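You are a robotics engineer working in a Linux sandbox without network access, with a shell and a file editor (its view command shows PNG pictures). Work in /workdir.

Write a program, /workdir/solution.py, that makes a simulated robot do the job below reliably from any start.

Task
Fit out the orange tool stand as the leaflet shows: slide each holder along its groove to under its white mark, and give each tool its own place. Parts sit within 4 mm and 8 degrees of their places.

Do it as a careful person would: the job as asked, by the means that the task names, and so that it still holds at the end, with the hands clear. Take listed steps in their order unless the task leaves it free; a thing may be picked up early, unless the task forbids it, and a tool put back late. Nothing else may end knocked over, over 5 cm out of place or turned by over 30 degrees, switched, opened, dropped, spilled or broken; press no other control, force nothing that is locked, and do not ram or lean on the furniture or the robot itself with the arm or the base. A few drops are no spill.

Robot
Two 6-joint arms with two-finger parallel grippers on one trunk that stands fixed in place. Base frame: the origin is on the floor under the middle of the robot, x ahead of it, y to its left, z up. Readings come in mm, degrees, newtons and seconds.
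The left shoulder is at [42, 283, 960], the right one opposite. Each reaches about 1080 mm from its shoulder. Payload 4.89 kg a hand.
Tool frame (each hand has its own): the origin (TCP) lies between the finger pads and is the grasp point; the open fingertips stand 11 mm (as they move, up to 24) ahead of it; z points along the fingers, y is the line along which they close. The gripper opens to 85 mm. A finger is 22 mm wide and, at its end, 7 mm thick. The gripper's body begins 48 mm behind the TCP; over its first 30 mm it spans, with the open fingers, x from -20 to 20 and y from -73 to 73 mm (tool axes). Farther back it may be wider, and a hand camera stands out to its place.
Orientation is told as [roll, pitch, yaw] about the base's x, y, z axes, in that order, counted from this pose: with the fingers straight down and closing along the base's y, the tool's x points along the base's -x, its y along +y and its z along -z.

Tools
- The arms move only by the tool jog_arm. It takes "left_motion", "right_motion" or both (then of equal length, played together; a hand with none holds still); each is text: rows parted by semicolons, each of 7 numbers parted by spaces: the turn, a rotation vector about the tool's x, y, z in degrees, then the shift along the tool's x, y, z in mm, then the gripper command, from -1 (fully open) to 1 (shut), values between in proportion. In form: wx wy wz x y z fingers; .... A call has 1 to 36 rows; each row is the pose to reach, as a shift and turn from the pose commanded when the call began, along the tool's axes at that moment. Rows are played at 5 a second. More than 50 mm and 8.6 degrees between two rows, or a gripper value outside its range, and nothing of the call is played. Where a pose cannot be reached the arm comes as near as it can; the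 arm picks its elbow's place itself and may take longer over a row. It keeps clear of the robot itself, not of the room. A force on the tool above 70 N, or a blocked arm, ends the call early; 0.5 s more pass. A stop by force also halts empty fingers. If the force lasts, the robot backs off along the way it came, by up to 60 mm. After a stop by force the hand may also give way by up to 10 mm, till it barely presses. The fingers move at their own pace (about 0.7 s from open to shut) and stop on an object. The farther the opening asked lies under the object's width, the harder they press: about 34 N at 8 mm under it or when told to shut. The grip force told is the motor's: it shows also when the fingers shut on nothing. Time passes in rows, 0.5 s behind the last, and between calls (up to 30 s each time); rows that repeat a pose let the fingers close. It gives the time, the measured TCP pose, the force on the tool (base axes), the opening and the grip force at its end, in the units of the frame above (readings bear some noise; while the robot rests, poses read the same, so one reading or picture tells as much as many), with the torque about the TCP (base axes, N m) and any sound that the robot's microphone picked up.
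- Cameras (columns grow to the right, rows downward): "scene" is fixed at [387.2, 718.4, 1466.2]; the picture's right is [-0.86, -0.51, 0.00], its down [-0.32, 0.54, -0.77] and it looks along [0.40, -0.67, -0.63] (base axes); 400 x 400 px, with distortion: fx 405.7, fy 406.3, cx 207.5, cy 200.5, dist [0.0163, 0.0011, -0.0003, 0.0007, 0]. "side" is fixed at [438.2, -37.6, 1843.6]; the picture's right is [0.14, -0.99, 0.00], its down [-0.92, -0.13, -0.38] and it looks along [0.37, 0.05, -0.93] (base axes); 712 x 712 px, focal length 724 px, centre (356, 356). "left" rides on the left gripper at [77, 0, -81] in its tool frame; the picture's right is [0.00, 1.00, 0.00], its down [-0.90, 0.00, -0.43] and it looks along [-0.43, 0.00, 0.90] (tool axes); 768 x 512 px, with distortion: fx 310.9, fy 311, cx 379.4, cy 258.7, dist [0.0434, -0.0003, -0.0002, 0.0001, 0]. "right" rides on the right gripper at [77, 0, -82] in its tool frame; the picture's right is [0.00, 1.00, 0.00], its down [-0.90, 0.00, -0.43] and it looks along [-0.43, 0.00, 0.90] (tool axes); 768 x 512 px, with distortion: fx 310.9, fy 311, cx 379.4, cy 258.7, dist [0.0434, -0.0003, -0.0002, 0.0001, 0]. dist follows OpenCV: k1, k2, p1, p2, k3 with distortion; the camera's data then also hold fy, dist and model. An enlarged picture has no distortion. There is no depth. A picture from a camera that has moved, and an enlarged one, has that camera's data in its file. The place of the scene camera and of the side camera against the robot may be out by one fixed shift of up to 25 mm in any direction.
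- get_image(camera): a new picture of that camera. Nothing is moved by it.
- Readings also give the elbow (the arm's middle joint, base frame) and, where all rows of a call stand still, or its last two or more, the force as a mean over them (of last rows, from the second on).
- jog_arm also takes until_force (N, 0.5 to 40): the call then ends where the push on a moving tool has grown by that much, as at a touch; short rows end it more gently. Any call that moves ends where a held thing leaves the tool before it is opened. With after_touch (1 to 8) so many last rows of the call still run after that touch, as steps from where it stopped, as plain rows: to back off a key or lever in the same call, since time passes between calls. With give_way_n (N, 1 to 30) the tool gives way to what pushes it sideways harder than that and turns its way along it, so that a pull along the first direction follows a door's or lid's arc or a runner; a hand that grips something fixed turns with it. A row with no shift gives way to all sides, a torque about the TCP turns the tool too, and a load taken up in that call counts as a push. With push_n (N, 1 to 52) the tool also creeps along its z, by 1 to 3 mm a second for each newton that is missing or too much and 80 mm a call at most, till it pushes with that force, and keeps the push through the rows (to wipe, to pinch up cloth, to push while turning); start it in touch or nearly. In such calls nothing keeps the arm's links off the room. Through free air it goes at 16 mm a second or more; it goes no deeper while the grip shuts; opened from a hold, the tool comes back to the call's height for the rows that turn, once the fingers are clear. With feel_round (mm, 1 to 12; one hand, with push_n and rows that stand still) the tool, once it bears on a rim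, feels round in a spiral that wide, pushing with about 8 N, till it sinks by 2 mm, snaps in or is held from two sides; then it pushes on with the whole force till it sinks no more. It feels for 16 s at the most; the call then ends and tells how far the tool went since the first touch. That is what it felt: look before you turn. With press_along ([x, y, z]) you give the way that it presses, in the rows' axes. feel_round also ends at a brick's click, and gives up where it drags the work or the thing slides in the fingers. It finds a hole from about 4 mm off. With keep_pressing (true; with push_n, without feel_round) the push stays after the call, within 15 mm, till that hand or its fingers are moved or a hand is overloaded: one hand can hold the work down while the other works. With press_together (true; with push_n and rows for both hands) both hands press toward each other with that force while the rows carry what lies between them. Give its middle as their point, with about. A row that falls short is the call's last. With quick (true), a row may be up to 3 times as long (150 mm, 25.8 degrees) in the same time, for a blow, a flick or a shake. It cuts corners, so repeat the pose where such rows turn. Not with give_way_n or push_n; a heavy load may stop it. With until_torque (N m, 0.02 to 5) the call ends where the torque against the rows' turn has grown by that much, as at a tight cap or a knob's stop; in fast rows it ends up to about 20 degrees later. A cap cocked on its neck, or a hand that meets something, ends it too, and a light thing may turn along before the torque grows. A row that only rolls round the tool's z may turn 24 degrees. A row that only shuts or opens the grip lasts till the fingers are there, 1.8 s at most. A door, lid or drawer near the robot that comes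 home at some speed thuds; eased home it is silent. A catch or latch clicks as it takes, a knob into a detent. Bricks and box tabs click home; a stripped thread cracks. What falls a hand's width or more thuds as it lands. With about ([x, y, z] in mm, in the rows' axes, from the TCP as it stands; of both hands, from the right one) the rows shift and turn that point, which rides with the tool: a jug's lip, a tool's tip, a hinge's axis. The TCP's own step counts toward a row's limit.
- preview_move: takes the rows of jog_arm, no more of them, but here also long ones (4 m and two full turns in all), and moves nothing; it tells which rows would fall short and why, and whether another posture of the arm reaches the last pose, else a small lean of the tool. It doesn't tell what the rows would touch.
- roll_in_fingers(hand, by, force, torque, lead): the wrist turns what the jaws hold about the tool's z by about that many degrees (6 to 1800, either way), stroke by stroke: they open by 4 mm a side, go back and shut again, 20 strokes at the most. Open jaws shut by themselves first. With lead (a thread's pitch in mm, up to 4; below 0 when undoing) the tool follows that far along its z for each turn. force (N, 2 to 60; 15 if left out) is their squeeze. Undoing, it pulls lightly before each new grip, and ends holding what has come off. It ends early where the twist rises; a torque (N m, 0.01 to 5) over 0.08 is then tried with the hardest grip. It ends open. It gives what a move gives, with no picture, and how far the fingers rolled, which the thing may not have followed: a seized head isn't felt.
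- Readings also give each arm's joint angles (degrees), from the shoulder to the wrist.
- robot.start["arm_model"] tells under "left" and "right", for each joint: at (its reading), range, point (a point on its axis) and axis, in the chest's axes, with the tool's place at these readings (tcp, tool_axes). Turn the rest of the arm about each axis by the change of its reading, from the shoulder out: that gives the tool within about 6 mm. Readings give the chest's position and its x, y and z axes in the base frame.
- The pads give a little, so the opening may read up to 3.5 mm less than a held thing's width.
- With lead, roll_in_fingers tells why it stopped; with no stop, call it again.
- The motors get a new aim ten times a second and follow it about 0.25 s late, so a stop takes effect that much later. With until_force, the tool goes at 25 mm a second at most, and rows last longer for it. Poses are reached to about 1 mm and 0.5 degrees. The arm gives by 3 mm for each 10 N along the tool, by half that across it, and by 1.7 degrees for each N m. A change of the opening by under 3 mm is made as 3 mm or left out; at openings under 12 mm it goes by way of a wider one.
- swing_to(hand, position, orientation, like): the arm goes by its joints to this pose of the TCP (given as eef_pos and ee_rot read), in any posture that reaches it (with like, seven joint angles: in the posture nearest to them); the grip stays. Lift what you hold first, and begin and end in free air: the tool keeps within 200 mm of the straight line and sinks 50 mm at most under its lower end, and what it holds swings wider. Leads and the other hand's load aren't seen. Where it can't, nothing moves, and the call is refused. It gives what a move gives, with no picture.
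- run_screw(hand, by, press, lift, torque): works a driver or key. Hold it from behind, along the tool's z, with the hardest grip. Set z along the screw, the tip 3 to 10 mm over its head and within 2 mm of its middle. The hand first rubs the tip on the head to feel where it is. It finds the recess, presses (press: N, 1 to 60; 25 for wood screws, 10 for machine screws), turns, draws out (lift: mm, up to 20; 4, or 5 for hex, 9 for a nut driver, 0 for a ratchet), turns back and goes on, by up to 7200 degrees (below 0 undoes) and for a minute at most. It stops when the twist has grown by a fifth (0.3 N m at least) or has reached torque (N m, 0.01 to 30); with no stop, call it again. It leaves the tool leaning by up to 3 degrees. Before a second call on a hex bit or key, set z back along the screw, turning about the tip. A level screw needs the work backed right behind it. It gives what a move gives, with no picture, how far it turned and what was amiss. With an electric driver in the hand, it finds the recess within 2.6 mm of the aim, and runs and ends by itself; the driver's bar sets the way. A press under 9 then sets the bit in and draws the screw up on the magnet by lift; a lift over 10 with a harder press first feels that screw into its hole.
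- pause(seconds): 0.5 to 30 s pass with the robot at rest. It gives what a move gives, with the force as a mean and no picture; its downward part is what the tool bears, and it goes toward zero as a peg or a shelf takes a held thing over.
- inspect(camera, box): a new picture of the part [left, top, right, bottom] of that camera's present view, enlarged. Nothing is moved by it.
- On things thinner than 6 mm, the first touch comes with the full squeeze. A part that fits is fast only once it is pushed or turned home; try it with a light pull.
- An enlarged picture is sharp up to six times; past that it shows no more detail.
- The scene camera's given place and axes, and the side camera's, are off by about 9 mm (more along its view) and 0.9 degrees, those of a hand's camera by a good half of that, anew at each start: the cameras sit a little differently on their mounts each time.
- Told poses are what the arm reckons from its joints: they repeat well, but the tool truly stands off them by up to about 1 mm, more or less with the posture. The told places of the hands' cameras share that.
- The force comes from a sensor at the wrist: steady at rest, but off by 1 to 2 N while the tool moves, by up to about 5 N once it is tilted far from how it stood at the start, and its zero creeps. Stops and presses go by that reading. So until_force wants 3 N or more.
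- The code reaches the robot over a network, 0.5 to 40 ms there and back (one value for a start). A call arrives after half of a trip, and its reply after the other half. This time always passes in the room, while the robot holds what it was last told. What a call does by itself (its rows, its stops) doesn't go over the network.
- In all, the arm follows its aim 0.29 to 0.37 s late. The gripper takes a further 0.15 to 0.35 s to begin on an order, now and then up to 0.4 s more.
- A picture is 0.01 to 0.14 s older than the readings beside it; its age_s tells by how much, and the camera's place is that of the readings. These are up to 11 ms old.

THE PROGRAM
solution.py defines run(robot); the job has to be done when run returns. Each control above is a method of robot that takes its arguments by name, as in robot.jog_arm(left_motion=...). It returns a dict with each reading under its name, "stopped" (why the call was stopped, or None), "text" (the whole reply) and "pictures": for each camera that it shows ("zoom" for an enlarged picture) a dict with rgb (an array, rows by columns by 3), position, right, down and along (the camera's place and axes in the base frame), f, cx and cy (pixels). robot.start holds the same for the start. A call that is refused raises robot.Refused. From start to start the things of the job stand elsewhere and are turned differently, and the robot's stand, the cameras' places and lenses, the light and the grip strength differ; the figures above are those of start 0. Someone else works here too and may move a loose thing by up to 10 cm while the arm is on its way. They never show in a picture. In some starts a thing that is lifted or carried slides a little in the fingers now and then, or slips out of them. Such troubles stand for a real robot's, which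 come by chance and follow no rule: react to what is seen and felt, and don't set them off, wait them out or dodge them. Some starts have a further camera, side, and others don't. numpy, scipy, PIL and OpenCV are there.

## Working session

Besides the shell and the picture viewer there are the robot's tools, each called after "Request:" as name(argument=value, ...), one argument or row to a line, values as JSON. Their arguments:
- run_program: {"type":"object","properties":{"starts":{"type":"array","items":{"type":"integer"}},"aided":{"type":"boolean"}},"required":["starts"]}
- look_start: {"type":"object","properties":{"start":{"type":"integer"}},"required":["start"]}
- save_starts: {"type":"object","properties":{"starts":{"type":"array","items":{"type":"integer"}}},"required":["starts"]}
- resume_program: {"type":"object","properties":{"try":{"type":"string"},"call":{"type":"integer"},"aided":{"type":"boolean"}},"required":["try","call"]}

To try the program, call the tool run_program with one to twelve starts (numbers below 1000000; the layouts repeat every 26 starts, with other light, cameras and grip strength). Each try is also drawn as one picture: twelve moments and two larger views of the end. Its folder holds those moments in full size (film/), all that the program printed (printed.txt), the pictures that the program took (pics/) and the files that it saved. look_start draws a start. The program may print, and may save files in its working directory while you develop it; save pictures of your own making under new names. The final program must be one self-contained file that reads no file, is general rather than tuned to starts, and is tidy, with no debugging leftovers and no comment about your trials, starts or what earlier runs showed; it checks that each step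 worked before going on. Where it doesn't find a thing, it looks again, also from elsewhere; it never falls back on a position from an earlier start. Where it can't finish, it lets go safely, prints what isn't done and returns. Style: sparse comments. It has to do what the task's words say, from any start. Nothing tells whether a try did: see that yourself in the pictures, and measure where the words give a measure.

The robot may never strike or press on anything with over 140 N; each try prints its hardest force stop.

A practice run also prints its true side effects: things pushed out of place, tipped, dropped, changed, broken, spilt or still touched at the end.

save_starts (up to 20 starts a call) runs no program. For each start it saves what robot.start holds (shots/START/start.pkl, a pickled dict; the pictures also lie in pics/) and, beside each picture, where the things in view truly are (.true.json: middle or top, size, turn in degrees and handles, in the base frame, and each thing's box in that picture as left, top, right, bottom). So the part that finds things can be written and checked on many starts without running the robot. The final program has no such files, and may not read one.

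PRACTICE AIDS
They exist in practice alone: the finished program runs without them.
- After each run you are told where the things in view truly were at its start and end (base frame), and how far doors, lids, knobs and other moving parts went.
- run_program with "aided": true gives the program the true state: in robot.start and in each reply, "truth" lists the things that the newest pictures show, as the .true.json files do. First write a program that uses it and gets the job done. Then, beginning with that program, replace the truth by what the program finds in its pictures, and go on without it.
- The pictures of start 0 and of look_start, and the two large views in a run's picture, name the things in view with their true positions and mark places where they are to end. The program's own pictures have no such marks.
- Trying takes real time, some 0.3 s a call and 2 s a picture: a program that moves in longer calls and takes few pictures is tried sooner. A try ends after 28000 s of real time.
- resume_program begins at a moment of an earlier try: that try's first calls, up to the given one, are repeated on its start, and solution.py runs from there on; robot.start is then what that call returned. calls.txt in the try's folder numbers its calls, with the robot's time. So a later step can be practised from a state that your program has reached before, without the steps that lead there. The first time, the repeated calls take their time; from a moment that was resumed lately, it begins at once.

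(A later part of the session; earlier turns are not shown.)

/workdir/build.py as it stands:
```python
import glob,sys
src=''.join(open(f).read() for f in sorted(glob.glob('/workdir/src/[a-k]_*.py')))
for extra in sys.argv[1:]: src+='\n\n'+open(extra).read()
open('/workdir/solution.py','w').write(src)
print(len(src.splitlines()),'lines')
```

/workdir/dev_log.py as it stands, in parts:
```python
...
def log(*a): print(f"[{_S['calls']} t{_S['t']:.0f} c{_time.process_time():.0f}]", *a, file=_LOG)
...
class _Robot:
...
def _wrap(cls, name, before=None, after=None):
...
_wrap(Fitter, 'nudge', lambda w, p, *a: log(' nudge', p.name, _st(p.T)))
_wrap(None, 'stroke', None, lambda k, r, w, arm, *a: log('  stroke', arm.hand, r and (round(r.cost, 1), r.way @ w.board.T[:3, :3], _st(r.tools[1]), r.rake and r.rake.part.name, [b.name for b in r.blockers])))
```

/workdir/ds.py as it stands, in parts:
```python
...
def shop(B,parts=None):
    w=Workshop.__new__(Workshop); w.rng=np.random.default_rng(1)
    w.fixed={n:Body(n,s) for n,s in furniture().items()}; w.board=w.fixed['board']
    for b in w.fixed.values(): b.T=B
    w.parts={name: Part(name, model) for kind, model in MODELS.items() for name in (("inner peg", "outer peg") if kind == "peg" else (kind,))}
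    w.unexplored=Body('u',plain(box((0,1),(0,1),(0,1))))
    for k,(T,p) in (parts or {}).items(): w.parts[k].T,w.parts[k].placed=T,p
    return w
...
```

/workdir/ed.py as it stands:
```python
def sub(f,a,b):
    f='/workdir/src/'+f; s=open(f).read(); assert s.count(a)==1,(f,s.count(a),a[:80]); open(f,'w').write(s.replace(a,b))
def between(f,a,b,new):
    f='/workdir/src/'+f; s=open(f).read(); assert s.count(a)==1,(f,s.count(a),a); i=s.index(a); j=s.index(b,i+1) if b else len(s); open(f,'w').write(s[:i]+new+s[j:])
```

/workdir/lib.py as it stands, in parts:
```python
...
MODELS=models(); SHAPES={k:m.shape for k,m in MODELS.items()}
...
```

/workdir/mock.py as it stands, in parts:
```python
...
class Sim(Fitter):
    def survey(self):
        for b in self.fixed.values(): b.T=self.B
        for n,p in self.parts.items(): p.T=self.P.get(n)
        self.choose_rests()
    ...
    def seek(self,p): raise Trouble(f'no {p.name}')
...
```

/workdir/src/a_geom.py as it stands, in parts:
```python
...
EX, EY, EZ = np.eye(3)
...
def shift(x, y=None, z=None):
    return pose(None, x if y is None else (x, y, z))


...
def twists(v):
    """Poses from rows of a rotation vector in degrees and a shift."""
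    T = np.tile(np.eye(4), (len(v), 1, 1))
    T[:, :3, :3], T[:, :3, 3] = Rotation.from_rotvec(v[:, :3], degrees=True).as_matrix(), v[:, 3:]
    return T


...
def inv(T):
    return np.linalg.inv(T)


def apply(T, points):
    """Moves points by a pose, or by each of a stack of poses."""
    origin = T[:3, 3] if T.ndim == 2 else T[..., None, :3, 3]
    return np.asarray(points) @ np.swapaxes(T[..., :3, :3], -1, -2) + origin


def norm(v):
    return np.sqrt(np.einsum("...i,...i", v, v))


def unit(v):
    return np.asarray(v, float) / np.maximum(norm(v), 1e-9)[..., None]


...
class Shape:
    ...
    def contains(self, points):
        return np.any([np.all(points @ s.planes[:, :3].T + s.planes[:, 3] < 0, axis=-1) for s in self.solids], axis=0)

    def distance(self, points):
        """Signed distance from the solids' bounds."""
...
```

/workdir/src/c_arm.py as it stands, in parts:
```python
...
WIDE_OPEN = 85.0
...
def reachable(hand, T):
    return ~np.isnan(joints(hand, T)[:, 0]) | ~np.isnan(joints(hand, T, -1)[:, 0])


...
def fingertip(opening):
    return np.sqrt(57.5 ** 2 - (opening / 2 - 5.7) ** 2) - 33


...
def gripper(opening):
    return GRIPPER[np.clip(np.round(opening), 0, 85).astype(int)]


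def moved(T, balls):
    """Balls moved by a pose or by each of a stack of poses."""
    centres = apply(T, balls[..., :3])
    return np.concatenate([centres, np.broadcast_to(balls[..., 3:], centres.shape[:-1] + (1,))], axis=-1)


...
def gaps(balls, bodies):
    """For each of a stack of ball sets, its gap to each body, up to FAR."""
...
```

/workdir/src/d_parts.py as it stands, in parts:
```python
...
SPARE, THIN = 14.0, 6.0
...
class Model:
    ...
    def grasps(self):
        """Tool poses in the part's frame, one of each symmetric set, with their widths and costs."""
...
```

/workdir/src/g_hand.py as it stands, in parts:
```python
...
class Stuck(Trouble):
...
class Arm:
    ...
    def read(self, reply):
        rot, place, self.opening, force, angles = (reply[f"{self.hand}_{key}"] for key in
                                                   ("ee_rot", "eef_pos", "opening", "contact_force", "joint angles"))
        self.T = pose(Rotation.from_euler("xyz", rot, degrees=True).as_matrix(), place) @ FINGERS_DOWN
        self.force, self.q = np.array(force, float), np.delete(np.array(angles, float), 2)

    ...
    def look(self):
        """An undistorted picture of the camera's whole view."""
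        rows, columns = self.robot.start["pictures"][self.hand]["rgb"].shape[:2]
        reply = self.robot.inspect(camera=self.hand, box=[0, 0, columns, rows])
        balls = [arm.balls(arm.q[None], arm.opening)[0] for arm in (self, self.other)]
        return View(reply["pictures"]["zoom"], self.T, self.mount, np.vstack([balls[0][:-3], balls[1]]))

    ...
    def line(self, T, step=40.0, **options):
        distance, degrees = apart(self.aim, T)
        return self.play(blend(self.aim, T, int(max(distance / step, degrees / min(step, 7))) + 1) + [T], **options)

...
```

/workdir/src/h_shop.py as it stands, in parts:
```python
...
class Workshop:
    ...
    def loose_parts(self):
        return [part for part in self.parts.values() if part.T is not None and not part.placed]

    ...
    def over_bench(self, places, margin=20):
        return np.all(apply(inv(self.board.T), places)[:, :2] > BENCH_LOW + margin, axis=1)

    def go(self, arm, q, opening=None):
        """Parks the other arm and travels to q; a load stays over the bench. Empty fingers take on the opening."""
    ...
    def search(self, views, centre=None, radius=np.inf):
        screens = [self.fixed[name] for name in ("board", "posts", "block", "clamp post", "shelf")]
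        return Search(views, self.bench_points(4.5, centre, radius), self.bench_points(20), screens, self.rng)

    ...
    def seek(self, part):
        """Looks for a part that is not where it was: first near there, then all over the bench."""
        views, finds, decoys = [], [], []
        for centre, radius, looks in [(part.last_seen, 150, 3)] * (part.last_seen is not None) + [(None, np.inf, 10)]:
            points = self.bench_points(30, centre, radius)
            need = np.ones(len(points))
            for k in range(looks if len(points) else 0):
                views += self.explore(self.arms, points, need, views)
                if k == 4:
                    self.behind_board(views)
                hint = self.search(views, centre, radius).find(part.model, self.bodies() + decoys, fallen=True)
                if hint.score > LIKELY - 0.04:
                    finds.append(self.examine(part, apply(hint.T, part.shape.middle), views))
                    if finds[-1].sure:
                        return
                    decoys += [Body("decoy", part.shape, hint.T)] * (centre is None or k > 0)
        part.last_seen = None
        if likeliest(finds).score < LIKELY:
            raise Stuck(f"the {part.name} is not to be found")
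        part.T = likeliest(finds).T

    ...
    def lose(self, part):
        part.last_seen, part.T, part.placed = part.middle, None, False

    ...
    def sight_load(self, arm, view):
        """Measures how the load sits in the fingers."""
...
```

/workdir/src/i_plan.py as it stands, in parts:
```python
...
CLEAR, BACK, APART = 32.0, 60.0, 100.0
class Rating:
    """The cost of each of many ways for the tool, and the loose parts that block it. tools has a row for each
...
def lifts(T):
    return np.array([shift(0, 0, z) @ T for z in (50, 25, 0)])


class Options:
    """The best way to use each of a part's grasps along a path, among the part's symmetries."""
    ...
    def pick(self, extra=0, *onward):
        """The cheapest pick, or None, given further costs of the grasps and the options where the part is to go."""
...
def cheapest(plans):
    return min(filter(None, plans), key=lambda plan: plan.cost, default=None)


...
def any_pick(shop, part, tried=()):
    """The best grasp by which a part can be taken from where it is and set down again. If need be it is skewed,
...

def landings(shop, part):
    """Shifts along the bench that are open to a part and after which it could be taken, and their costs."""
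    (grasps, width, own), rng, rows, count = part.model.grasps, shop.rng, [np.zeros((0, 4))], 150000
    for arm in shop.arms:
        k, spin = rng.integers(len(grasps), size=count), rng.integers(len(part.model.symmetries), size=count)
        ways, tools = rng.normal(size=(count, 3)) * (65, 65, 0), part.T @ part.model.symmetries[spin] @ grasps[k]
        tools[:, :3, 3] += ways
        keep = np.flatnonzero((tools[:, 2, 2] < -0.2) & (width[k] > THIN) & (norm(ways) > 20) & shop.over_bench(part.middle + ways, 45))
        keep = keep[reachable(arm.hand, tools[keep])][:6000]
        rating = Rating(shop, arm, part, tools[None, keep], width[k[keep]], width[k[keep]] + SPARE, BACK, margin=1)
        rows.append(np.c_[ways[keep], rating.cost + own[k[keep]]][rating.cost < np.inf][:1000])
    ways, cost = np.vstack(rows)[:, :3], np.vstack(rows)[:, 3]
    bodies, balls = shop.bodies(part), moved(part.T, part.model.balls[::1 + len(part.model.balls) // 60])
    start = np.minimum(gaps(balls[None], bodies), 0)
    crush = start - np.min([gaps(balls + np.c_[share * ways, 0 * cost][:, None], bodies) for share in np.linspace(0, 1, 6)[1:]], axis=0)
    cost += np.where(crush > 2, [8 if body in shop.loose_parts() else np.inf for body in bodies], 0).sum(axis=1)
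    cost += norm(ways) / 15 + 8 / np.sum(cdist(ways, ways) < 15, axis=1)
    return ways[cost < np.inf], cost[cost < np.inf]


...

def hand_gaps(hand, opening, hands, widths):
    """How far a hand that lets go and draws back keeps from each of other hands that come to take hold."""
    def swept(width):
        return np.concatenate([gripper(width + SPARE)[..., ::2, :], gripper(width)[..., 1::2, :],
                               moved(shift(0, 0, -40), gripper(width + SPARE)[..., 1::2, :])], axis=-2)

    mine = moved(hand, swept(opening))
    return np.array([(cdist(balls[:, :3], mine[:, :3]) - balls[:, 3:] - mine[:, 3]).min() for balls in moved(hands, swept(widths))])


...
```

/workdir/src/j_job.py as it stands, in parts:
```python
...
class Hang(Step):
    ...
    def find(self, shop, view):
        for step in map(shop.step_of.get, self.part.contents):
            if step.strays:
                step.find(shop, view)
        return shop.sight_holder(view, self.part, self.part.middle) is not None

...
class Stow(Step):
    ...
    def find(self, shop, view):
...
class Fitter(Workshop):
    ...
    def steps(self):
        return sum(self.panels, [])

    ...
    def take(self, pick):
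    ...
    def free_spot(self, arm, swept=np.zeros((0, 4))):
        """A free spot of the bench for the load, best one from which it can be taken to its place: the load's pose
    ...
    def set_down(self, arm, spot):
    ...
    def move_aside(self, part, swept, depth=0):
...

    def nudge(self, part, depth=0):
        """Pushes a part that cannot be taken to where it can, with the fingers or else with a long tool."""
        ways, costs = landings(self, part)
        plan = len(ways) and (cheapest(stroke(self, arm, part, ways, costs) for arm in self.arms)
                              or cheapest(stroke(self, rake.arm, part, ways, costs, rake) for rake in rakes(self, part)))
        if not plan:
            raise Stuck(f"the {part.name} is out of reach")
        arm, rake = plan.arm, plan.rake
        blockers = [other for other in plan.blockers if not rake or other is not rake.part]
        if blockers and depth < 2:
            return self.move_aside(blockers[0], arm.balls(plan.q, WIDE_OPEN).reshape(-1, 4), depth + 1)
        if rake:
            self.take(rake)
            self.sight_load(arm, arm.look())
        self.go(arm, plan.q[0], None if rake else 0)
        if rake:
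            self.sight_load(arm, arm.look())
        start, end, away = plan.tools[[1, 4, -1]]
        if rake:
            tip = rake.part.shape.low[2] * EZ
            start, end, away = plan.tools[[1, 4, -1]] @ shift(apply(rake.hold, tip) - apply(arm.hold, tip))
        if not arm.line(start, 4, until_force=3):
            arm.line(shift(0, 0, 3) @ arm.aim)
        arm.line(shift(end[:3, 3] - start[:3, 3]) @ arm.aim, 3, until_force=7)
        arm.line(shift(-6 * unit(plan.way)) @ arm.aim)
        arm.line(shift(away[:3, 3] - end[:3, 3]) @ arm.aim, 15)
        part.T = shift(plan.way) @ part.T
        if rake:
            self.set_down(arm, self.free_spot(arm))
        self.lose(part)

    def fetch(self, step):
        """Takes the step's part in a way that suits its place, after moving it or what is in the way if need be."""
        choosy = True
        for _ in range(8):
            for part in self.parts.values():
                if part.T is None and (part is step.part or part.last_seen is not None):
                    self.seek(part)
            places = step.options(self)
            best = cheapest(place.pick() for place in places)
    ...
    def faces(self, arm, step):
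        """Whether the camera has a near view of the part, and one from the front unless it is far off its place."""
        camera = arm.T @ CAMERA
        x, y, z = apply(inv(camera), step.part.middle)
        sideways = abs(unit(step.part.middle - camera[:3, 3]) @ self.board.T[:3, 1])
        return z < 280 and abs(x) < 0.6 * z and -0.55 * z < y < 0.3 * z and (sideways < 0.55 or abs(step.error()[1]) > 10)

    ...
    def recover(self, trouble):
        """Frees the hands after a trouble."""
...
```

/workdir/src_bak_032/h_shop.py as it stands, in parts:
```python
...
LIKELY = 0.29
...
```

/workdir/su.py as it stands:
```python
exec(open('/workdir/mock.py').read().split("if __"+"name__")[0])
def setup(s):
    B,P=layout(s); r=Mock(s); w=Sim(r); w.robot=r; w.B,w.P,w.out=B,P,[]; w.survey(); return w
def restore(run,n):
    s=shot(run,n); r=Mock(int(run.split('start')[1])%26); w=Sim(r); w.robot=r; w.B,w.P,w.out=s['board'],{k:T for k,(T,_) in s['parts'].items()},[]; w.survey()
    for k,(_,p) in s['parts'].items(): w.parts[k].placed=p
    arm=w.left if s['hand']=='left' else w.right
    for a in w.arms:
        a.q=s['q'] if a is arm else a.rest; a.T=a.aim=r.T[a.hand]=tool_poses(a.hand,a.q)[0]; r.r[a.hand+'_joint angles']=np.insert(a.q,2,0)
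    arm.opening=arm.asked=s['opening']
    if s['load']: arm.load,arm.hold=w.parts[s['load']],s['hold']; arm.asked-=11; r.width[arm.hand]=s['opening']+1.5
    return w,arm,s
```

```bash
cd /workdir && cat > /tmp/e.py <<'E'
from ed import *
sub('h_shop.py','''[(part.last_seen, 150, 3)]''','''[(part.last_seen, 190, 3)]''')
sub('h_shop.py','''                hint = self.search(views, centre, radius).find(part.model, self.bodies() + decoys, fallen=True)
''','''                search = self.search(views, centre, radius)
                hint = search.find(part.model, self.bodies() + decoys, fallen=True)
                if hint.score < LIKELY and k in (1, 2, 5, 9):
                    hint = search.find(part.model, self.bodies() + decoys, fallen=True, heaped=True)
''')
between('i_plan.py','def landings(','def hand_gaps(','''def crushes(shop, part, ways):
    """How deep a part that is shifted by each of the ways gets into the fixed bodies, and how many loose parts it meets."""
    bodies, balls = shop.bodies(part), moved(part.T, part.model.balls[::1 + len(part.model.balls) // 60])
    least = np.min([gaps(balls + np.c_[share * ways, 0 * ways[:, 0]][:, None], bodies) for share in (0.2, 0.4, 0.6, 0.8, 1)], axis=0)
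    depth, loose = np.minimum(gaps(balls[None], bodies), 0) - least, np.array([body in shop.loose_parts() for body in bodies])
    return depth[:, ~loose].max(axis=1, initial=0), np.sum(depth[:, loose] > 2, axis=1)


def landings(shop, part):
    """Shifts along the bench after which a part could be taken, and their costs."""
    (grasps, width, own), rng, rows, count = part.model.grasps, shop.rng, [], 150000
    for arm in shop.arms:
        k, spin = rng.integers(len(grasps), size=count), rng.integers(len(part.model.symmetries), size=count)
        ways = rng.normal(size=(count, 3)) * (1, 1, 0) * rng.choice([45, 130], (count, 1))
        tools = part.T @ part.model.symmetries[spin] @ grasps[k]
        tools[:, :3, 3] += ways
        keep = np.flatnonzero((tools[:, 2, 2] < -0.2) & (width[k] > THIN) & (norm(ways) > 20) & shop.over_bench(part.middle + ways, 45))
        keep = keep[reachable(arm.hand, tools[keep])][:6000]
        rating = Rating(shop, arm, part, tools[None, keep], width[k[keep]], width[k[keep]] + SPARE, BACK, margin=1)
        rows.append(np.c_[ways[keep], rating.cost + own[k[keep]]][rating.cost < np.inf][:1000])
    ways, cost = np.vstack(rows)[:, :3], np.vstack(rows)[:, 3]
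    depth, met = crushes(shop, part, ways)
    return ways, cost + 3 * depth + 8 * met + 8 / np.sum(cdist(ways, ways) < 15, axis=1)


class Stroke(NamedTuple):
    """A push along the bench: the tool's poses and joint angles from before its start to after its end, and the part's shift."""
    cost: float
    arm: Arm
    tools: np.ndarray
    q: np.ndarray
    way: np.ndarray
    rake: Pick
    blockers: list


def rakes(shop, arm, part):
    """Picks by which the longest tool on the bench stands far out from the fingers, at various slants."""
    tools = [other for other in shop.loose_parts() if "tool" in other.name and other is not part]
    for tool in sorted(tools, key=lambda tool: tool.shape.low[2])[:1]:
        tips = apply(inv(tool.model.grasps[0]), [tool.shape.low[2] * EZ])[:, 0]
        slant, options = np.degrees(np.arctan2(tips[:, 0], tips[:, 2])) // 15, Options(shop, arm, tool, lifts(tool.T), BACK)
        picks = [options.pick(np.where((slant == k) & (norm(tips) > -tool.shape.low[2] + 40), 30 - norm(tips) / 5, np.inf)) for k in range(-7, 7)]
        yield from filter(None, picks)


def stroke(shop, arm, part, ways, costs, rakes=()):
    """The best push of a part toward its landings, with the shut fingers or with the tip of one of the rakes, which are
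    picks. A centre that stands is toppled."""
    rng, model, count, opening = shop.rng, part.model, 150000, rakes[0].width if rakes else 0
    loads = np.array([moved(rake.hold, rake.part.model.balls) for rake in rakes] or [np.zeros((0, 4))])
    tips = np.array([apply(rake.hold, rake.part.shape.low[2] * EZ) for rake in rakes] or [fingertip(0) * EZ])
    pushers, own = np.array([np.vstack([load, gripper(opening)]) for load in loads]), np.array([rake.cost / 3 for rake in rakes] or [0])
    balance, ground, tippy = apply(part.T, model.balance), shop.board.T[2, 3], "centre" in part.name and part.T[2, 2] > 0.9

    def remaining(shifts):
        return np.min(cdist(shifts, ways) / 3 + costs, axis=1)

    def rate(k, x):
        """Rates rows of the tool's turn, the tip's start from the part's balance, the way and the share of straight up
        in coming and going. Returns the best stroke and variants of the best rows."""
        T, way = twists(np.c_[x[:, :3], balance + x[:, 3:6]]), x[:, 6:9] * (1, 1, 0)
        ahead, up = np.einsum("nij,nj->ni", T[:, :3, :3], tips[k]), x[:, 9:].clip(0, 1)
        tools = np.array([T] * 5)
        back = 45 * unit(up * EZ - (1 - up) * unit(ahead))
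        tools[..., :3, 3] += np.array([back, 0 * way, way / 3, way / 1.5, way]) - ahead
        keep = np.flatnonzero((unit(ahead)[:, 2] < -0.15) & (balance[2] + x[:, 5] > ground + 2) & reachable(arm.hand, tools[1]))[:2500]
        if not len(keep):
            return None, None
        k, x, tools, back, way = k[keep], x[keep], tools[:, keep], back[keep], way[keep]
        balls, along, rows = moved(tools[1], pushers[k]), unit(way), np.arange(len(k))
        balls = balls[rows[:, None], np.argsort(part.shape.distance(apply(inv(part.T), balls[..., :3])) - balls[..., 3])[:, :16]]

        def gap(shifts):
            return part.shape.distance(apply(inv(part.T), balls[..., :3] + shifts[:, None])) - balls[..., 3]

        scrape, idle = np.maximum(3 - np.min([gap(share * back) for share in (0, 0.25, 0.5)], axis=(0, 2)), 0), np.zeros((len(k), 1))
        for _ in range(4):
            idle += gap(idle * along).min(axis=1, keepdims=True).clip(0, 30)
        touch, first = gap(idle * along), gap(idle * along).argmin(axis=1)
        square = np.clip((touch - gap((idle + 1) * along))[rows, first], 0, 1) * (touch[rows, first] < 1.5)
        point, pushed = balls[rows, first, :3] + idle * along, np.maximum(norm(way) - idle[:, 0], 0)
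        if tippy:
            gain = 3 * np.minimum(pushed, 15) * square * np.clip((point[:, 2] - ground) / 50, 0.5, 1)
        else:
            gain = pushed * square ** 2 * np.exp(-(np.cross(point - balance, along)[:, 2] / (0.3 * part.shape.radius)) ** 2)
        depth, met = crushes(shop, part, (45 if tippy else pushed[:, None]) * along)
        progress = remaining(np.zeros((1, 3))) - remaining(gain[:, None] * along)
        carried = np.min([gaps(moved(row, loads[k]), shop.bodies(part)) for row in tools], axis=0)
        rating = Rating(shop, arm, part, tools, opening, opening, back - 10 * along, carried + 1, margin=1)
        cost = rating.cost / 2 + own[k] - progress + depth / 3 + 4 * met + norm(way) / 40
        flaw = scrape + np.maximum(depth - 9, 0) + np.maximum(2 - progress, 0) + (gain < 5) * (1 + touch[rows, first] / 5)
        order = np.lexsort((flaw - rating.promise, np.where(flaw > 0, np.inf, cost)))
        n, best = order[0], None
        if flaw[n] == 0 and cost[n] < np.inf:
            rake = rakes[k[n]] if rakes else None
            blockers = (rake.blockers if rake else []) + [body for body in rating.blockers(n) if not rake or body is not rake.part]
            best = Stroke(cost[n], arm, rating.tools[:, n], rating.q[:, n], gain[n] * along[n], rake, blockers)
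        order = np.tile(np.r_[order[:12], order[np.sort(np.unique(k[order], return_index=True)[1])][:8], order[12:120:9]], 25)
        change = rng.normal(size=(len(order), 10)) * (8, 8, 8, 4, 4, 5, 9, 9, 0, 0.2) * rng.choice([0, 0.15, 0.5, 1.5], (len(order), 1), p=[0.05, 0.3, 0.35, 0.3])
        return best, (k[order], x[order] + change)

    chance = np.exp(-(norm(ways) / 3 + costs - remaining(np.zeros((1, 3)))) / 10)
    way = ways[rng.choice(len(ways), count, p=chance / chance.sum())] * rng.uniform(0.1, 1.2, (count, 1))
    way += rng.normal(size=(count, 3)) * (15, 15, 0)
    start = rng.normal(size=(count, 3)) * (6, 6, 12) - unit(way) * rng.uniform(10, 10 + (12 if tippy else part.shape.radius), (count, 1))
    trials = rng.integers(len(tips), size=count), np.c_[Rotation.random(count, random_state=rng).as_rotvec(degrees=True), start, way, rng.random(count)]
    strokes = []
    for _ in range(14):
        best, trials = rate(*trials) if trials else (None, None)
        strokes.append(best)
    return cheapest(strokes)


''')
between('j_job.py','    def nudge(','    def fetch(','''    def nudge(self, part, depth=0):
        """Pushes a part that cannot be taken toward where it can, with the fingers or else with a long tool."""
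        ways, costs = landings(self, part)
        plans = [stroke(self, arm, part, ways, costs) for arm in self.arms if len(ways)]
        if len(ways) and not any(plans):
            plans = [stroke(self, arm, part, ways, costs, picks) for arm in self.arms for picks in [list(rakes(self, arm, part))] if picks]
        plan = cheapest(plans)
        if plan is None:
            raise Stuck(f"the {part.name} is out of reach")
        arm, rake = plan.arm, plan.rake
        if plan.blockers and depth < 2:
            return self.move_aside(plan.blockers[0], arm.balls(plan.q, WIDE_OPEN).reshape(-1, 4), depth + 1)
        if rake:
            self.take(rake)
            self.sight_load(arm, arm.look())
            rake.hold = arm.hold
            plan = stroke(self, arm, part, ways, costs, [rake]) or plan
        self.go(arm, plan.q[0], None if rake else 0)
        start, end, away = plan.tools[[1, 4, -1]]
        if rake:
            self.sight_load(arm, arm.look())
            tip = rake.part.shape.low[2] * EZ
            start, end, away = plan.tools[[1, 4, -1]] @ shift(apply(rake.hold, tip) - apply(arm.hold, tip))
        if not arm.line(start, 4, until_force=4):
            arm.line(shift(0, 0, 3) @ arm.aim)
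        arm.line(shift(end[:3, 3] - start[:3, 3]) @ arm.aim, 3, until_force=7)
        arm.line(shift(-6 * unit(plan.way)) @ arm.aim)
        arm.line(shift(away[:3, 3] - end[:3, 3]) @ arm.aim, 15)
        part.T = shift(plan.way) @ part.T
        if rake:
            self.set_down(arm, self.free_spot(arm))
        self.lose(part)

''')
E
PYTHONPATH=. python3 /tmp/e.py; cat > t56.py <<'E'
exec(open('/workdir/su.py').read())
def desc(w,s):
    if not s: return None
    L=inv(w.B)@s.tools; tip=(lambda T: apply(T@s.rake.hold,s.rake.part.shape.low[2]*EZ)) if s.rake else (lambda T: apply(T,fingertip(0)*EZ))
    return f"cost {s.cost:.1f} way {(s.way@w.B[:3,:3]).round()} tip {tip(L[1]).round()}->{tip(L[4]).round()} tcp {L[1][:3,3].round()} z {L[1][:3,2].round(2)} rake {s.rake and -(L[1]@s.rake.hold)[:3,2].round(2)} q3 {s.q[:,2].min():.0f} {[b.name for b in s.blockers]}"
def show(w,part,tag):
    t=time.time(); ways,costs=landings(w,part); t1=time.time()
    print(tag,part.name,apply(inv(w.B),part.middle).round(),len(ways),f'{t1-t:.1f}s', len(ways) and [((ways[i]@w.B[:3,:3]).round(),costs[i].round(1)) for i in np.argsort(costs+norm(ways)/3)[:3]],flush=True)
    if not len(ways): return
    out=[]
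    for rk in False,True:
      for arm in w.arms:
        t=time.time(); picks=list(rakes(w,arm,part)) if rk else []
        if rk and not picks: continue
        s=stroke(w,arm,part,ways,costs,picks); out.append(s)
        print('  ',arm.hand,len(picks),f'{time.time()-t:.1f}s',desc(w,s),flush=True)
      if any(out): break
    return cheapest(out)
if __name__=='__main__':
  for s,name,upto in (15,'gold centre',3),(24,'walnut rack',2),(5,'silver centre',5),(1,'silver centre',5):
    if sys.argv[1:] and str(s) not in sys.argv: continue
    w=setup(s); part=w.parts[name]
    for st in w.steps[:upto]: st.part.T,st.part.placed=st.goal,True
    show(w,part,s)
E
(python3 t56.py 15 5 > /tmp/a.txt 2>&1 &) ; python3 t56.py 24 1; sleep 5; cat /tmp/a.txt
```

```text
24 walnut rack [ 68. 276.  26.] 561 7.3s [(array([-12.,  37.,   0.]), np.float64(7.1)), (array([-19.,  40.,   0.]), np.float64(6.7)), (array([-11.,  43.,   0.]), np.float64(6.7))]
   left 0 0.5s None
   right 0 16.3s None
   left 8 14.3s None
   right 10 32.7s cost -11.4 way [-11.  43.   0.] tip [ 86. 216.  21.]->[ 73. 265.  21.] tcp [79. 85. 98.] z [-0.5   0.52 -0.69] rake [ 0.13  0.88 -0.45] q3 32 []
1 silver centre [92. 55. 40.] 2000 5.0s [(array([-166.,    8.,    0.]), np.float64(14.6)), (array([ -2., 200.,   0.]), np.float64(5.9)), (array([-165.,   23.,    0.]), np.float64(17.3))]
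   left 0 7.4s None
   right 0 0.6s None
   left 10 8.2s cost -3.1 way [ 6. 44.  0.] tip [92. 32. 74.]->[126. 305.  74.] tcp [ 75.  57. 224.] z [ 0.68 -0.31 -0.66] rake [ 0.01 -0.13 -0.99] q3 21 []
   right 8 5.2s None
15 gold centre [-78. 344.  37.] 1201 4.3s [(array([  1., -44.,   0.]), np.float64(6.7)), (array([-32., -46.,   0.]), np.float64(3.9)), (array([-36., -47.,   0.]), np.float64(3.8))]
   left 0 0.6s None
   right 0 7.7s None
   left 8 11.1s cost -13.2 way [  1. -44.   0.] tip [-79. 371.  57.]->[-78. 349.  57.] tcp [-121.  283.  174.] z [ 0.55  0.81 -0.2 ] rake [ 0.22  0.52 -0.83] q3 23 []
   right 4 12.0s cost -9.9 way [  1. -44.   0.] tip [-78. 372.  63.]->[-77. 345.  63.] tcp [-126.  293.  160.] z [-0.23  0.95 -0.2 ] rake [ 0.44  0.47 -0.76] q3 42 []
5 silver centre [ 35. 169.  40.] 2000 4.8s [(array([52., 45.,  0.]), np.float64(12.8)), (array([70., 30.,  0.]), np.float64(12.0)), (array([72., 48.,  0.]), np.float64(11.0))]
   left 0 16.0s None
   right 0 0.7s None
   left 10 14.1s cost -6.5 way [23. 34.  0.] tip [ 26. 147.  79.]->[ 75. 221.  79.] tcp [ 86. 238. 170.] z [ 0.67 -0.52 -0.53] rake [-0.54 -0.6  -0.59] q3 34 []
   right 8 7.3s None
```

```bash
cd /workdir && cat > /tmp/e.py <<'E'
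from ed import *
sub('i_plan.py','''        touch, first = gap(idle * along), gap(idle * along).argmin(axis=1)
        square = np.clip((touch - gap((idle + 1) * along))[rows, first], 0, 1) * (touch[rows, first] < 1.5)
''','''        touch, first = gap(idle * along).min(axis=1), gap(idle * along).argmin(axis=1)
        square = np.clip((touch - gap((idle + 6) * along).min(axis=1)) / 6, 0, 1) * (touch < 1.5)
''')
sub('i_plan.py','''(gain < 5) * (1 + touch[rows, first] / 5)''','''(gain < 5) * (1 + touch / 5)''')
sub('i_plan.py','''gain = 3 * np.minimum(pushed, 15) * square * np.clip''','''gain = 3 * np.minimum(pushed, 15) * square ** 2 * np.clip''')
sub('i_plan.py','''for share in (0.2, 0.4, 0.6, 0.8, 1)], axis=0)''','''for share in np.linspace(0, 1, 11)[1:]], axis=0)''')
sub('i_plan.py','''part.model.balls[::1 + len(part.model.balls) // 60])
    least''','''part.model.balls[::1 + len(part.model.balls) // 30])
    least''')
sub('i_plan.py','''        change = rng.normal(size=(len(order), 10)) * (8, 8, 8, 4, 4, 5, 9, 9, 0, 0.2) * rng.choice([0, 0.15, 0.5, 1.5], (len(order), 1), p=[0.05, 0.3, 0.35, 0.3])
        return best, (k[order], x[order] + change)
''','''        size = rng.choice([0, 0.15, 0.5, 1.5], (len(order), 1), p=[0.05, 0.3, 0.35, 0.3])
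        x = x[order] + size * rng.normal(size=(len(order), 10)) * (8, 8, 8, 4, 4, 5, 6, 6, 0, 0.2)
        x[:, 6:8] *= np.exp(0.5 * size * rng.normal(size=size.shape))
        return best, (k[order], x)
''')
E
PYTHONPATH=. python3 /tmp/e.py; (python3 t56.py 5 > /tmp/a.txt 2>&1 &) ; python3 t56.py 1; sleep 15; cat /tmp/a.txt; python3 -c "
exec(open('lib.py').read())
print({k:len(m.balls) for k,m in MODELS.items()}); print(MODELS['blue tool'].balls[np.argsort(MODELS['blue tool'].balls[:,2])][:12])"; cat dev_x.py; sed -n '/^class Shape/,$p' src/a_geom.py
```

```text
1 silver centre [92. 55. 40.] 2000 6.4s [(array([ -2., 200.,   0.]), np.float64(5.9)), (array([-26., 189.,   0.]), np.float64(10.0)), (array([-46., 213.,   0.]), np.float64(3.0))]
   left 0 6.6s None
   right 0 4.8s None
   left 10 7.8s cost -11.3 way [ 4. 44.  0.] tip [92. 35. 75.]->[96. 82. 75.] tcp [ 76.  57. 224.] z [ 0.69 -0.25 -0.68] rake [ 0.   -0.12 -0.99] q3 14 []
   right 8 5.9s None
5 silver centre [ 35. 169.  40.] 2000 5.1s [(array([52., 45.,  0.]), np.float64(12.8)), (array([70., 30.,  0.]), np.float64(13.0)), (array([49., 58.,  0.]), np.float64(17.2))]
   left 0 7.7s None
   right 0 0.5s None
   left 10 11.1s cost -10.3 way [30. 30.  0.] tip [ 22. 154.  75.]->[ 36. 167.  75.] tcp [ 68. 130. 214.] z [ 0.53  0.36 -0.76] rake [-0.43  0.11 -0.9 ] q3 30 []
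   right 8 8.7s None
{'red tool': 20, 'green tool': 22, 'blue tool': 24, 'tape': 25, 'disc': 121, 'gold centre': 15, 'walnut rack': 192, 'pocket': 144, 'beech rack': 177, 'cork block': 24, 'black centre': 16, 'silver centre': 7, 'peg': 99}
[[  0.     0.   -82.2    3.5 ]
 [  0.     0.   -76.91   3.5 ]
 [  0.     0.   -71.61   3.5 ]
 [  0.     0.   -66.32   3.5 ]
 [  0.     0.   -61.03   3.5 ]
 [  0.     0.   -55.73   3.5 ]
 [  0.     0.   -50.44   3.5 ]
 [  0.     0.   -45.15   3.5 ]
 [  0.     0.   -39.85   3.5 ]
 [  0.     0.   -34.56   3.5 ]
 [  0.     0.   -29.27   3.5 ]
 [  0.     0.   -23.97   3.5 ]]
def run(robot):
    w = resumed(robot, '032_start11', 15); arm = w.left; part = w.parts['silver centre']; step = w.step_of[part]
    for roll, side, depth, z in (0, 14, 12, 52), (0, 14, 17, 50), (10, 11, 12, 52), (-10, 11, 12, 52), (0, 17, 17, 50), (0, 14, 12, 56), (0, 20, 17, 48), (0, 14, 7, 52):
        try:
            if part.T is None: w.seek(part)
            for _ in range(4):
                if part.T is None: w.seek(part)
                if part.T[2, 2] < 0.9:
                    try: p = any_pick(w, part); w.take(p); w.set_down(p.arm, w.free_spot(p.arm))
                    except Trouble as t: w.recover(t)
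            square = np.array([S @ shift(0, 0, z) @ turn(EY, 126) @ turn(EZ, spin) @ shift(0, 0, depth - fingertip(24)) for S in part.model.symmetries for spin in (0, 180)])
            axis = square[:, :3, :3].transpose(0, 2, 1) @ EZ
            axis = unit(np.cross(axis, EY))
            hands = square @ twists(np.c_[roll * axis, np.tile([0, side, fingertip(24) - fingertip(24 + 2 * side)], (len(axis), 1))])
            opened = 38 + 1.8 * side + abs(roll) / 4
            r = Rating(w, arm, part, lifts(part.T)[:, None] @ hands, 24, opened, BACK); i = np.argmin(r.cost)
            p = Pick(arm, part, r.cost[i], hands[i], inv(square[i]), 24, [(r, i)], opened)
            log('TEST', roll, side, depth, z, r.cost[i]); w.take(p)
            w.sight_load(arm, arm.look()); log('RESULT', arm.opening, six(arm.hold @ square[i]))
            w.set_down(arm, w.free_spot(arm))
        except Trouble as t:
            log('RESULT failed', t); w.recover(t)
    log('end')

_wrap(Arm, 'grip', None, lambda k, r, arm, o: log('   grip', o, arm.opening))
class Shape:
    """Convex solids and closed lines on their faces, sampled along the edges. Plain solids show no edges;
    the lines of an orange shape run clockwise round its orange."""

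    def __init__(self, solids, lines=(), spacing=3.0, plain=(), orange=False):
        self.solids, self.orange = list(solids) + list(plain), orange
        corners, edges = [], []
        for solid in solids:
            edges += [(a + len(corners), b + len(corners), m, n) for a, b, m, n in solid.edges]
            corners += list(solid.corners)
        for points, normal in lines:
            k = len(corners)
            edges += [(k + i, k + (i + 1) % len(points), normal, normal) for i in range(len(points) - (len(points) == 2))]
            corners += list(points)
        self.corners = np.array(corners, float)
        self.extent = np.vstack([s.corners for s in self.solids])
        self.low, self.high = self.extent.min(0), self.extent.max(0)
        self.middle = (self.low + self.high) / 2
        self.radius = norm(self.extent - self.middle).max()
        if not edges:
            return
        a, b, m, n = (np.array(column) for column in zip(*edges))
        length = norm(self.corners[b] - self.corners[a])
        count = np.ceil(length / spacing).astype(int)
        edge = np.repeat(np.arange(len(a)), count)
        self.share = np.concatenate([(np.arange(c) + 0.5) / c for c in count])[:, None]
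        self.ends = a[edge], b[edge]
        self.points = self.corners[a[edge]] * (1 - self.share) + self.corners[b[edge]] * self.share
        self.along = unit(self.corners[b] - self.corners[a])[edge]
        self.normals = m[edge].astype(float), n[edge].astype(float)
        bend = np.sum(m * n, axis=1)[edge]
        self.sharp = (bend < 0.8) | (bend > 0.99999)
        self.weight = (length / count)[edge] / spacing
        m, n = self.normals
        self.weight[self.contains(self.points + 0.2 * m - 0.1 * n) | self.contains(self.points + 0.2 * n - 0.1 * m)] = 0

    def contains(self, points):
        return np.any([np.all(points @ s.planes[:, :3].T + s.planes[:, 3] < 0, axis=-1) for s in self.solids], axis=0)

    def distance(self, points):
        """Signed distance from the solids' bounds."""
        least = np.inf
        for solid in self.solids:
            local = np.abs((points - solid.frame[:3, 3]) @ solid.frame[:3, :3])
            if solid.round:
                local[..., 0] = local[..., 1] = np.hypot(local[..., 0], local[..., 1])
            out = (local - solid.half)[..., int(solid.round):]
            least = np.minimum(least, norm(np.maximum(out, 0)) + np.minimum(out.max(axis=-1), 0))
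        return least

    def balls(self):
        """Rows of x, y, z and radius that fill the solids."""
        rows = []
        for solid in self.solids:
            r = np.clip(solid.half.min(), 3.5, 13)
            span = np.maximum(solid.half - 0.8 * r, 0) * (solid.half > 1.05 * r)
            grid = np.array(list(itertools.product(*(np.linspace(-s, s, int(np.ceil(1.3 * s / r)) + 1) for s in span))))
            if solid.round:
                grid[:, :2] *= np.minimum(span[0] / np.maximum(norm(grid[:, :2]), 1e-6), 1)[:, None]
            rows.append(np.c_[apply(solid.frame, grid), np.full(len(grid), r)])
        return np.vstack(rows)

    def hides(self, eye, points, slack=0.4):
        """Which points lie behind or inside this shape, seen from eye (all in its own frame)."""
        hidden = np.zeros(len(points), bool)
        rays = points - eye
        reach = np.clip(rays @ (self.middle - eye) / np.sum(rays * rays, axis=1), 0, 1)
        near = np.flatnonzero(norm(eye + reach[:, None] * rays - self.middle) < self.radius)
        for solid in self.solids if len(near) else ():
            start = solid.planes[:, :3] @ eye + solid.planes[:, 3] + slack
            rate = rays[near] @ solid.planes[:, :3].T
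            rate[np.abs(rate) < 1e-9] = 1e-9
            t = -start / rate
            enter = np.where(rate < 0, t, 0).max(axis=1)
            leave = np.where(rate > 0, t, 1).min(axis=1)
            hidden[near] |= np.maximum(enter, 0) < np.minimum(leave, 1)
        return hidden

    def visible(self, eye):
        """Indices of the edge samples that show from eye."""
        a, b = (np.sum((eye - self.points) * n, axis=1) > 0 for n in self.normals)
        index = np.flatnonzero(np.where(self.sharp, a | b, a ^ b) & (self.weight > 0))
        return index[~self.hides(eye, self.points[index])]
```

```bash
cd /workdir && cat > /tmp/e.py <<'E'
from ed import *
sub('a_geom.py','''    def contains(self, points):
        return np.any([np.all(points @ s.planes[:, :3].T + s.planes[:, 3] < 0, axis=-1) for s in self.solids], axis=0)
''','''    def height(self, points):
        """Signed distance from the solids' faces."""
        return np.min([np.max(points @ s.planes[:, :3].T + s.planes[:, 3], axis=-1) for s in self.solids], axis=0)
''')
sub('a_geom.py','''        self.weight[self.contains(self.points + 0.2 * m - 0.1 * n) | self.contains(self.points + 0.2 * n - 0.1 * m)] = 0
''','''        self.weight[np.minimum(self.height(self.points + 0.2 * m - 0.1 * n), self.height(self.points + 0.2 * n - 0.1 * m)) < 0] = 0
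''')
sub('i_plan.py','''            return part.shape.distance(apply(inv(part.T), balls[..., :3] + shifts[:, None])) - balls[..., 3]''','''            return part.shape.height(apply(inv(part.T), balls[..., :3] + shifts[:, None])) - balls[..., 3]''')
E
PYTHONPATH=. python3 /tmp/e.py; grep -n "contains" src/*.py; (python3 t56.py 5 > /tmp/a.txt 2>&1 &) ; python3 t56.py 1; sleep 15; cat /tmp/a.txt
cat > dev_x.py <<'E'
def run(robot):
    try:
        w = Fitter(_Robot(robot)); w.survey(); part = w.parts['silver centre']
        for k in range(7):
            try:
                for p in w.parts.values():
                    if p.T is None and (p is part or p.last_seen is not None): w.seek(p)
                pick = any_pick(w, part, w.step_of[part].tried)
                if pick is None: w.nudge(part); continue
                if pick.blockers: w.move_aside(pick.blockers[0], pick.swept); continue
                w.take(pick); w.set_down(pick.arm, w.free_spot(pick.arm)); log('RESULT ok'); break
            except Trouble as t:
                log('RESULT failed', t); w.recover(t)
                if isinstance(t, Stuck) and k > 3: break
    except Exception:
        log(_tb.format_exc()); raise
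    log('end')
E
cat > /tmp/e.py <<'E'
s=open('dev_log.py').read()
i=s.index("_wrap(None, 'stroke'")
s=s[:i]+'''def _desc(w, s):
    L = inv(w.board.T) @ s.tools; tip = (lambda T: apply(T @ s.rake.hold, s.rake.part.shape.low[2] * EZ)) if s.rake else (lambda T: apply(T, fingertip(0) * EZ))
    return f"cost {s.cost:.1f} way {(s.way @ w.board.T[:3, :3]).round()} tip {tip(L[1]).round()}->{tip(L[4]).round()} z {L[1][:3, 2].round(2)} rake {s.rake and -(L[1] @ s.rake.hold)[:3, 2].round(2)} {[b.name for b in s.blockers]}"
_wrap(None, 'stroke', None, lambda k, r, w, arm, *a: log('  stroke', arm.hand, r and _desc(w, r)))
'''
open('dev_log.py','w').write(s)
E
python3 /tmp/e.py; python3 build.py dev_log.py dev_x.py
```

```text
1 silver centre [92. 55. 40.] 2000 6.1s [(array([ -2., 200.,   0.]), np.float64(5.9)), (array([-26., 189.,   0.]), np.float64(10.0)), (array([-46., 213.,   0.]), np.float64(3.0))]
   left 0 9.0s None
   right 0 5.3s None
   left 10 8.8s cost -7.5 way [ 3. 33.  0.] tip [91. 37. 74.]->[ 96. 105.  74.] tcp [ 74.  63. 223.] z [ 0.7  -0.24 -0.68] rake [ 0.   -0.15 -0.99] q3 19 []
   right 8 6.1s None
5 silver centre [ 35. 169.  40.] 2000 5.3s [(array([52., 45.,  0.]), np.float64(12.8)), (array([70., 30.,  0.]), np.float64(13.0)), (array([49., 58.,  0.]), np.float64(17.2))]
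   left 0 13.8s None
   right 0 0.5s None
   left 10 12.5s cost -7.9 way [27. 20.  0.] tip [ 26. 163.  74.]->[ 43. 175.  74.] tcp [ 78. 165. 212.] z [ 0.48  0.22 -0.85] rake [-0.47 -0.06 -0.88] q3 30 []
   right 8 9.2s None
2570 lines
```

Request:
run_program(
  starts=[5,1],
)

```text
start 5: the program ran to its end; ended at 946 s after 320 calls; force stops 0; side effects: none; picture: runs/039_start5/film.png
truly, at the start (base frame, mm): beech tool rack middle [784.0, 411.0, 766.0], turned -83.0 degrees; walnut centre rack middle [987.0, 463.0, 766.0], turned 71.0 degrees; slatwall peg middle [839.0, -38.0, 763.0], turned -72.0 degrees; slatwall peg middle [739.0, -72.0, 763.0], turned -112.0 degrees; black slatwall pocket middle [940.0, -185.0, 766.0], turned 164.0 degrees; red bradawl middle [738.0, 143.0, 751.0], turned -85.0 degrees; green scriber middle [818.0, 274.0, 751.0], turned -72.0 degrees; blue file middle [760.0, 200.0, 751.0], turned -87.0 degrees; black cup centre middle [862.0, 600.0, 779.0], turned -64.0 degrees; gold ring centre middle [889.0, 172.0, 777.0], turned 68.0 degrees; small sanding disc middle [833.0, -265.0, 795.0], turned -90.0 degrees; yellow tape roll middle [906.0, -285.0, 752.0], turned 95.0 degrees; small cork block middle [754.0, -163.0, 754.0], turned -6.0 degrees
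truly, at the end (base frame, mm): beech tool rack middle [784.0, 411.0, 766.0], turned -83.0 degrees; walnut centre rack middle [987.0, 463.0, 766.0], turned 71.0 degrees; slatwall peg middle [839.0, -38.0, 763.0], turned -72.0 degrees; slatwall peg middle [739.0, -72.0, 763.0], turned -112.0 degrees; black slatwall pocket middle [940.0, -185.0, 766.0], turned 164.0 degrees; red bradawl middle [738.0, 143.0, 751.0], turned -85.0 degrees; green scriber middle [818.0, 274.0, 751.0], turned -72.0 degrees; blue file middle [730.0, 39.0, 751.0], turned 141.0 degrees; silver cone centre middle [725.0, -287.0, 780.0], turned -17.0 degrees; black cup centre middle [862.0, 600.0, 779.0], turned -64.0 degrees; gold ring centre middle [872.0, 196.0, 750.0], turned 8.0 degrees; small sanding disc middle [833.0, -265.0, 795.0], turned -90.0 degrees; yellow tape roll middle [906.0, -285.0, 752.0], turned 95.0 degrees; small cork block middle [754.0, -163.0, 754.0], turned -6.0 degrees

start 1: the program ran to its end; ended at 553 s after 185 calls; force stops 0; side effects: none; picture: runs/039_start1/film.png
truly, at the start (base frame, mm): beech tool rack middle [875.0, 336.0, 766.0], turned -75.0 degrees; walnut centre rack middle [790.0, 277.0, 766.0], turned -89.0 degrees; slatwall peg middle [766.0, -31.0, 763.0], turned -71.0 degrees; slatwall peg middle [870.0, -57.0, 763.0], turned -96.0 degrees; black slatwall pocket middle [754.0, -200.0, 766.0], turned -117.0 degrees; red bradawl middle [911.0, 42.0, 751.0], turned -92.0 degrees; green scriber middle [820.0, 148.0, 751.0], turned -88.0 degrees; blue file middle [824.0, 94.0, 751.0], turned -90.0 degrees; silver cone centre middle [1070.0, 55.0, 780.0], turned 82.0 degrees; black cup centre middle [892.0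, 440.0, 779.0], turned -153.0 degrees; gold ring centre middle [925.0, 200.0, 782.0], turned -38.0 degrees; small sanding disc middle [883.0, -365.0, 795.0], turned -90.0 degrees; yellow tape roll middle [767.0, -357.0, 752.0], turned 137.0 degrees; small cork block middle [977.0, -313.0, 754.0], turned -6.0 degrees
truly, at the end (base frame, mm): beech tool rack middle [875.0, 336.0, 766.0], turned -75.0 degrees; walnut centre rack middle [790.0, 277.0, 766.0], turned -89.0 degrees; slatwall peg middle [766.0, -31.0, 763.0], turned -71.0 degrees; slatwall peg middle [870.0, -57.0, 763.0], turned -96.0 degrees; black slatwall pocket middle [754.0, -200.0, 766.0], turned -117.0 degrees; red bradawl middle [911.0, 42.0, 751.0], turned -92.0 degrees; green scriber middle [820.0, 148.0, 751.0], turned -88.0 degrees; blue file middle [1054.0, 209.0, 751.0], turned -35.0 degrees; silver cone centre middle [1017.0, 103.0, 752.0], turned -161.0 degrees; black cup centre middle [892.0, 440.0, 779.0], turned -153.0 degrees; gold ring centre middle [925.0, 200.0, 782.0], turned -38.0 degrees; small sanding disc middle [883.0, -365.0, 795.0], turned -90.0 degrees; yellow tape roll middle [767.0, -357.0, 752.0], turned 137.0 degrees; small cork block middle [977.0, -313.0, 754.0], turned -6.0 degrees; star knob bolt middle [998.0, 505.0, 810.0], turned -90.0 degrees; walnut segment middle [818.0, 514.0, 751.0], turned -91.0 degrees
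```

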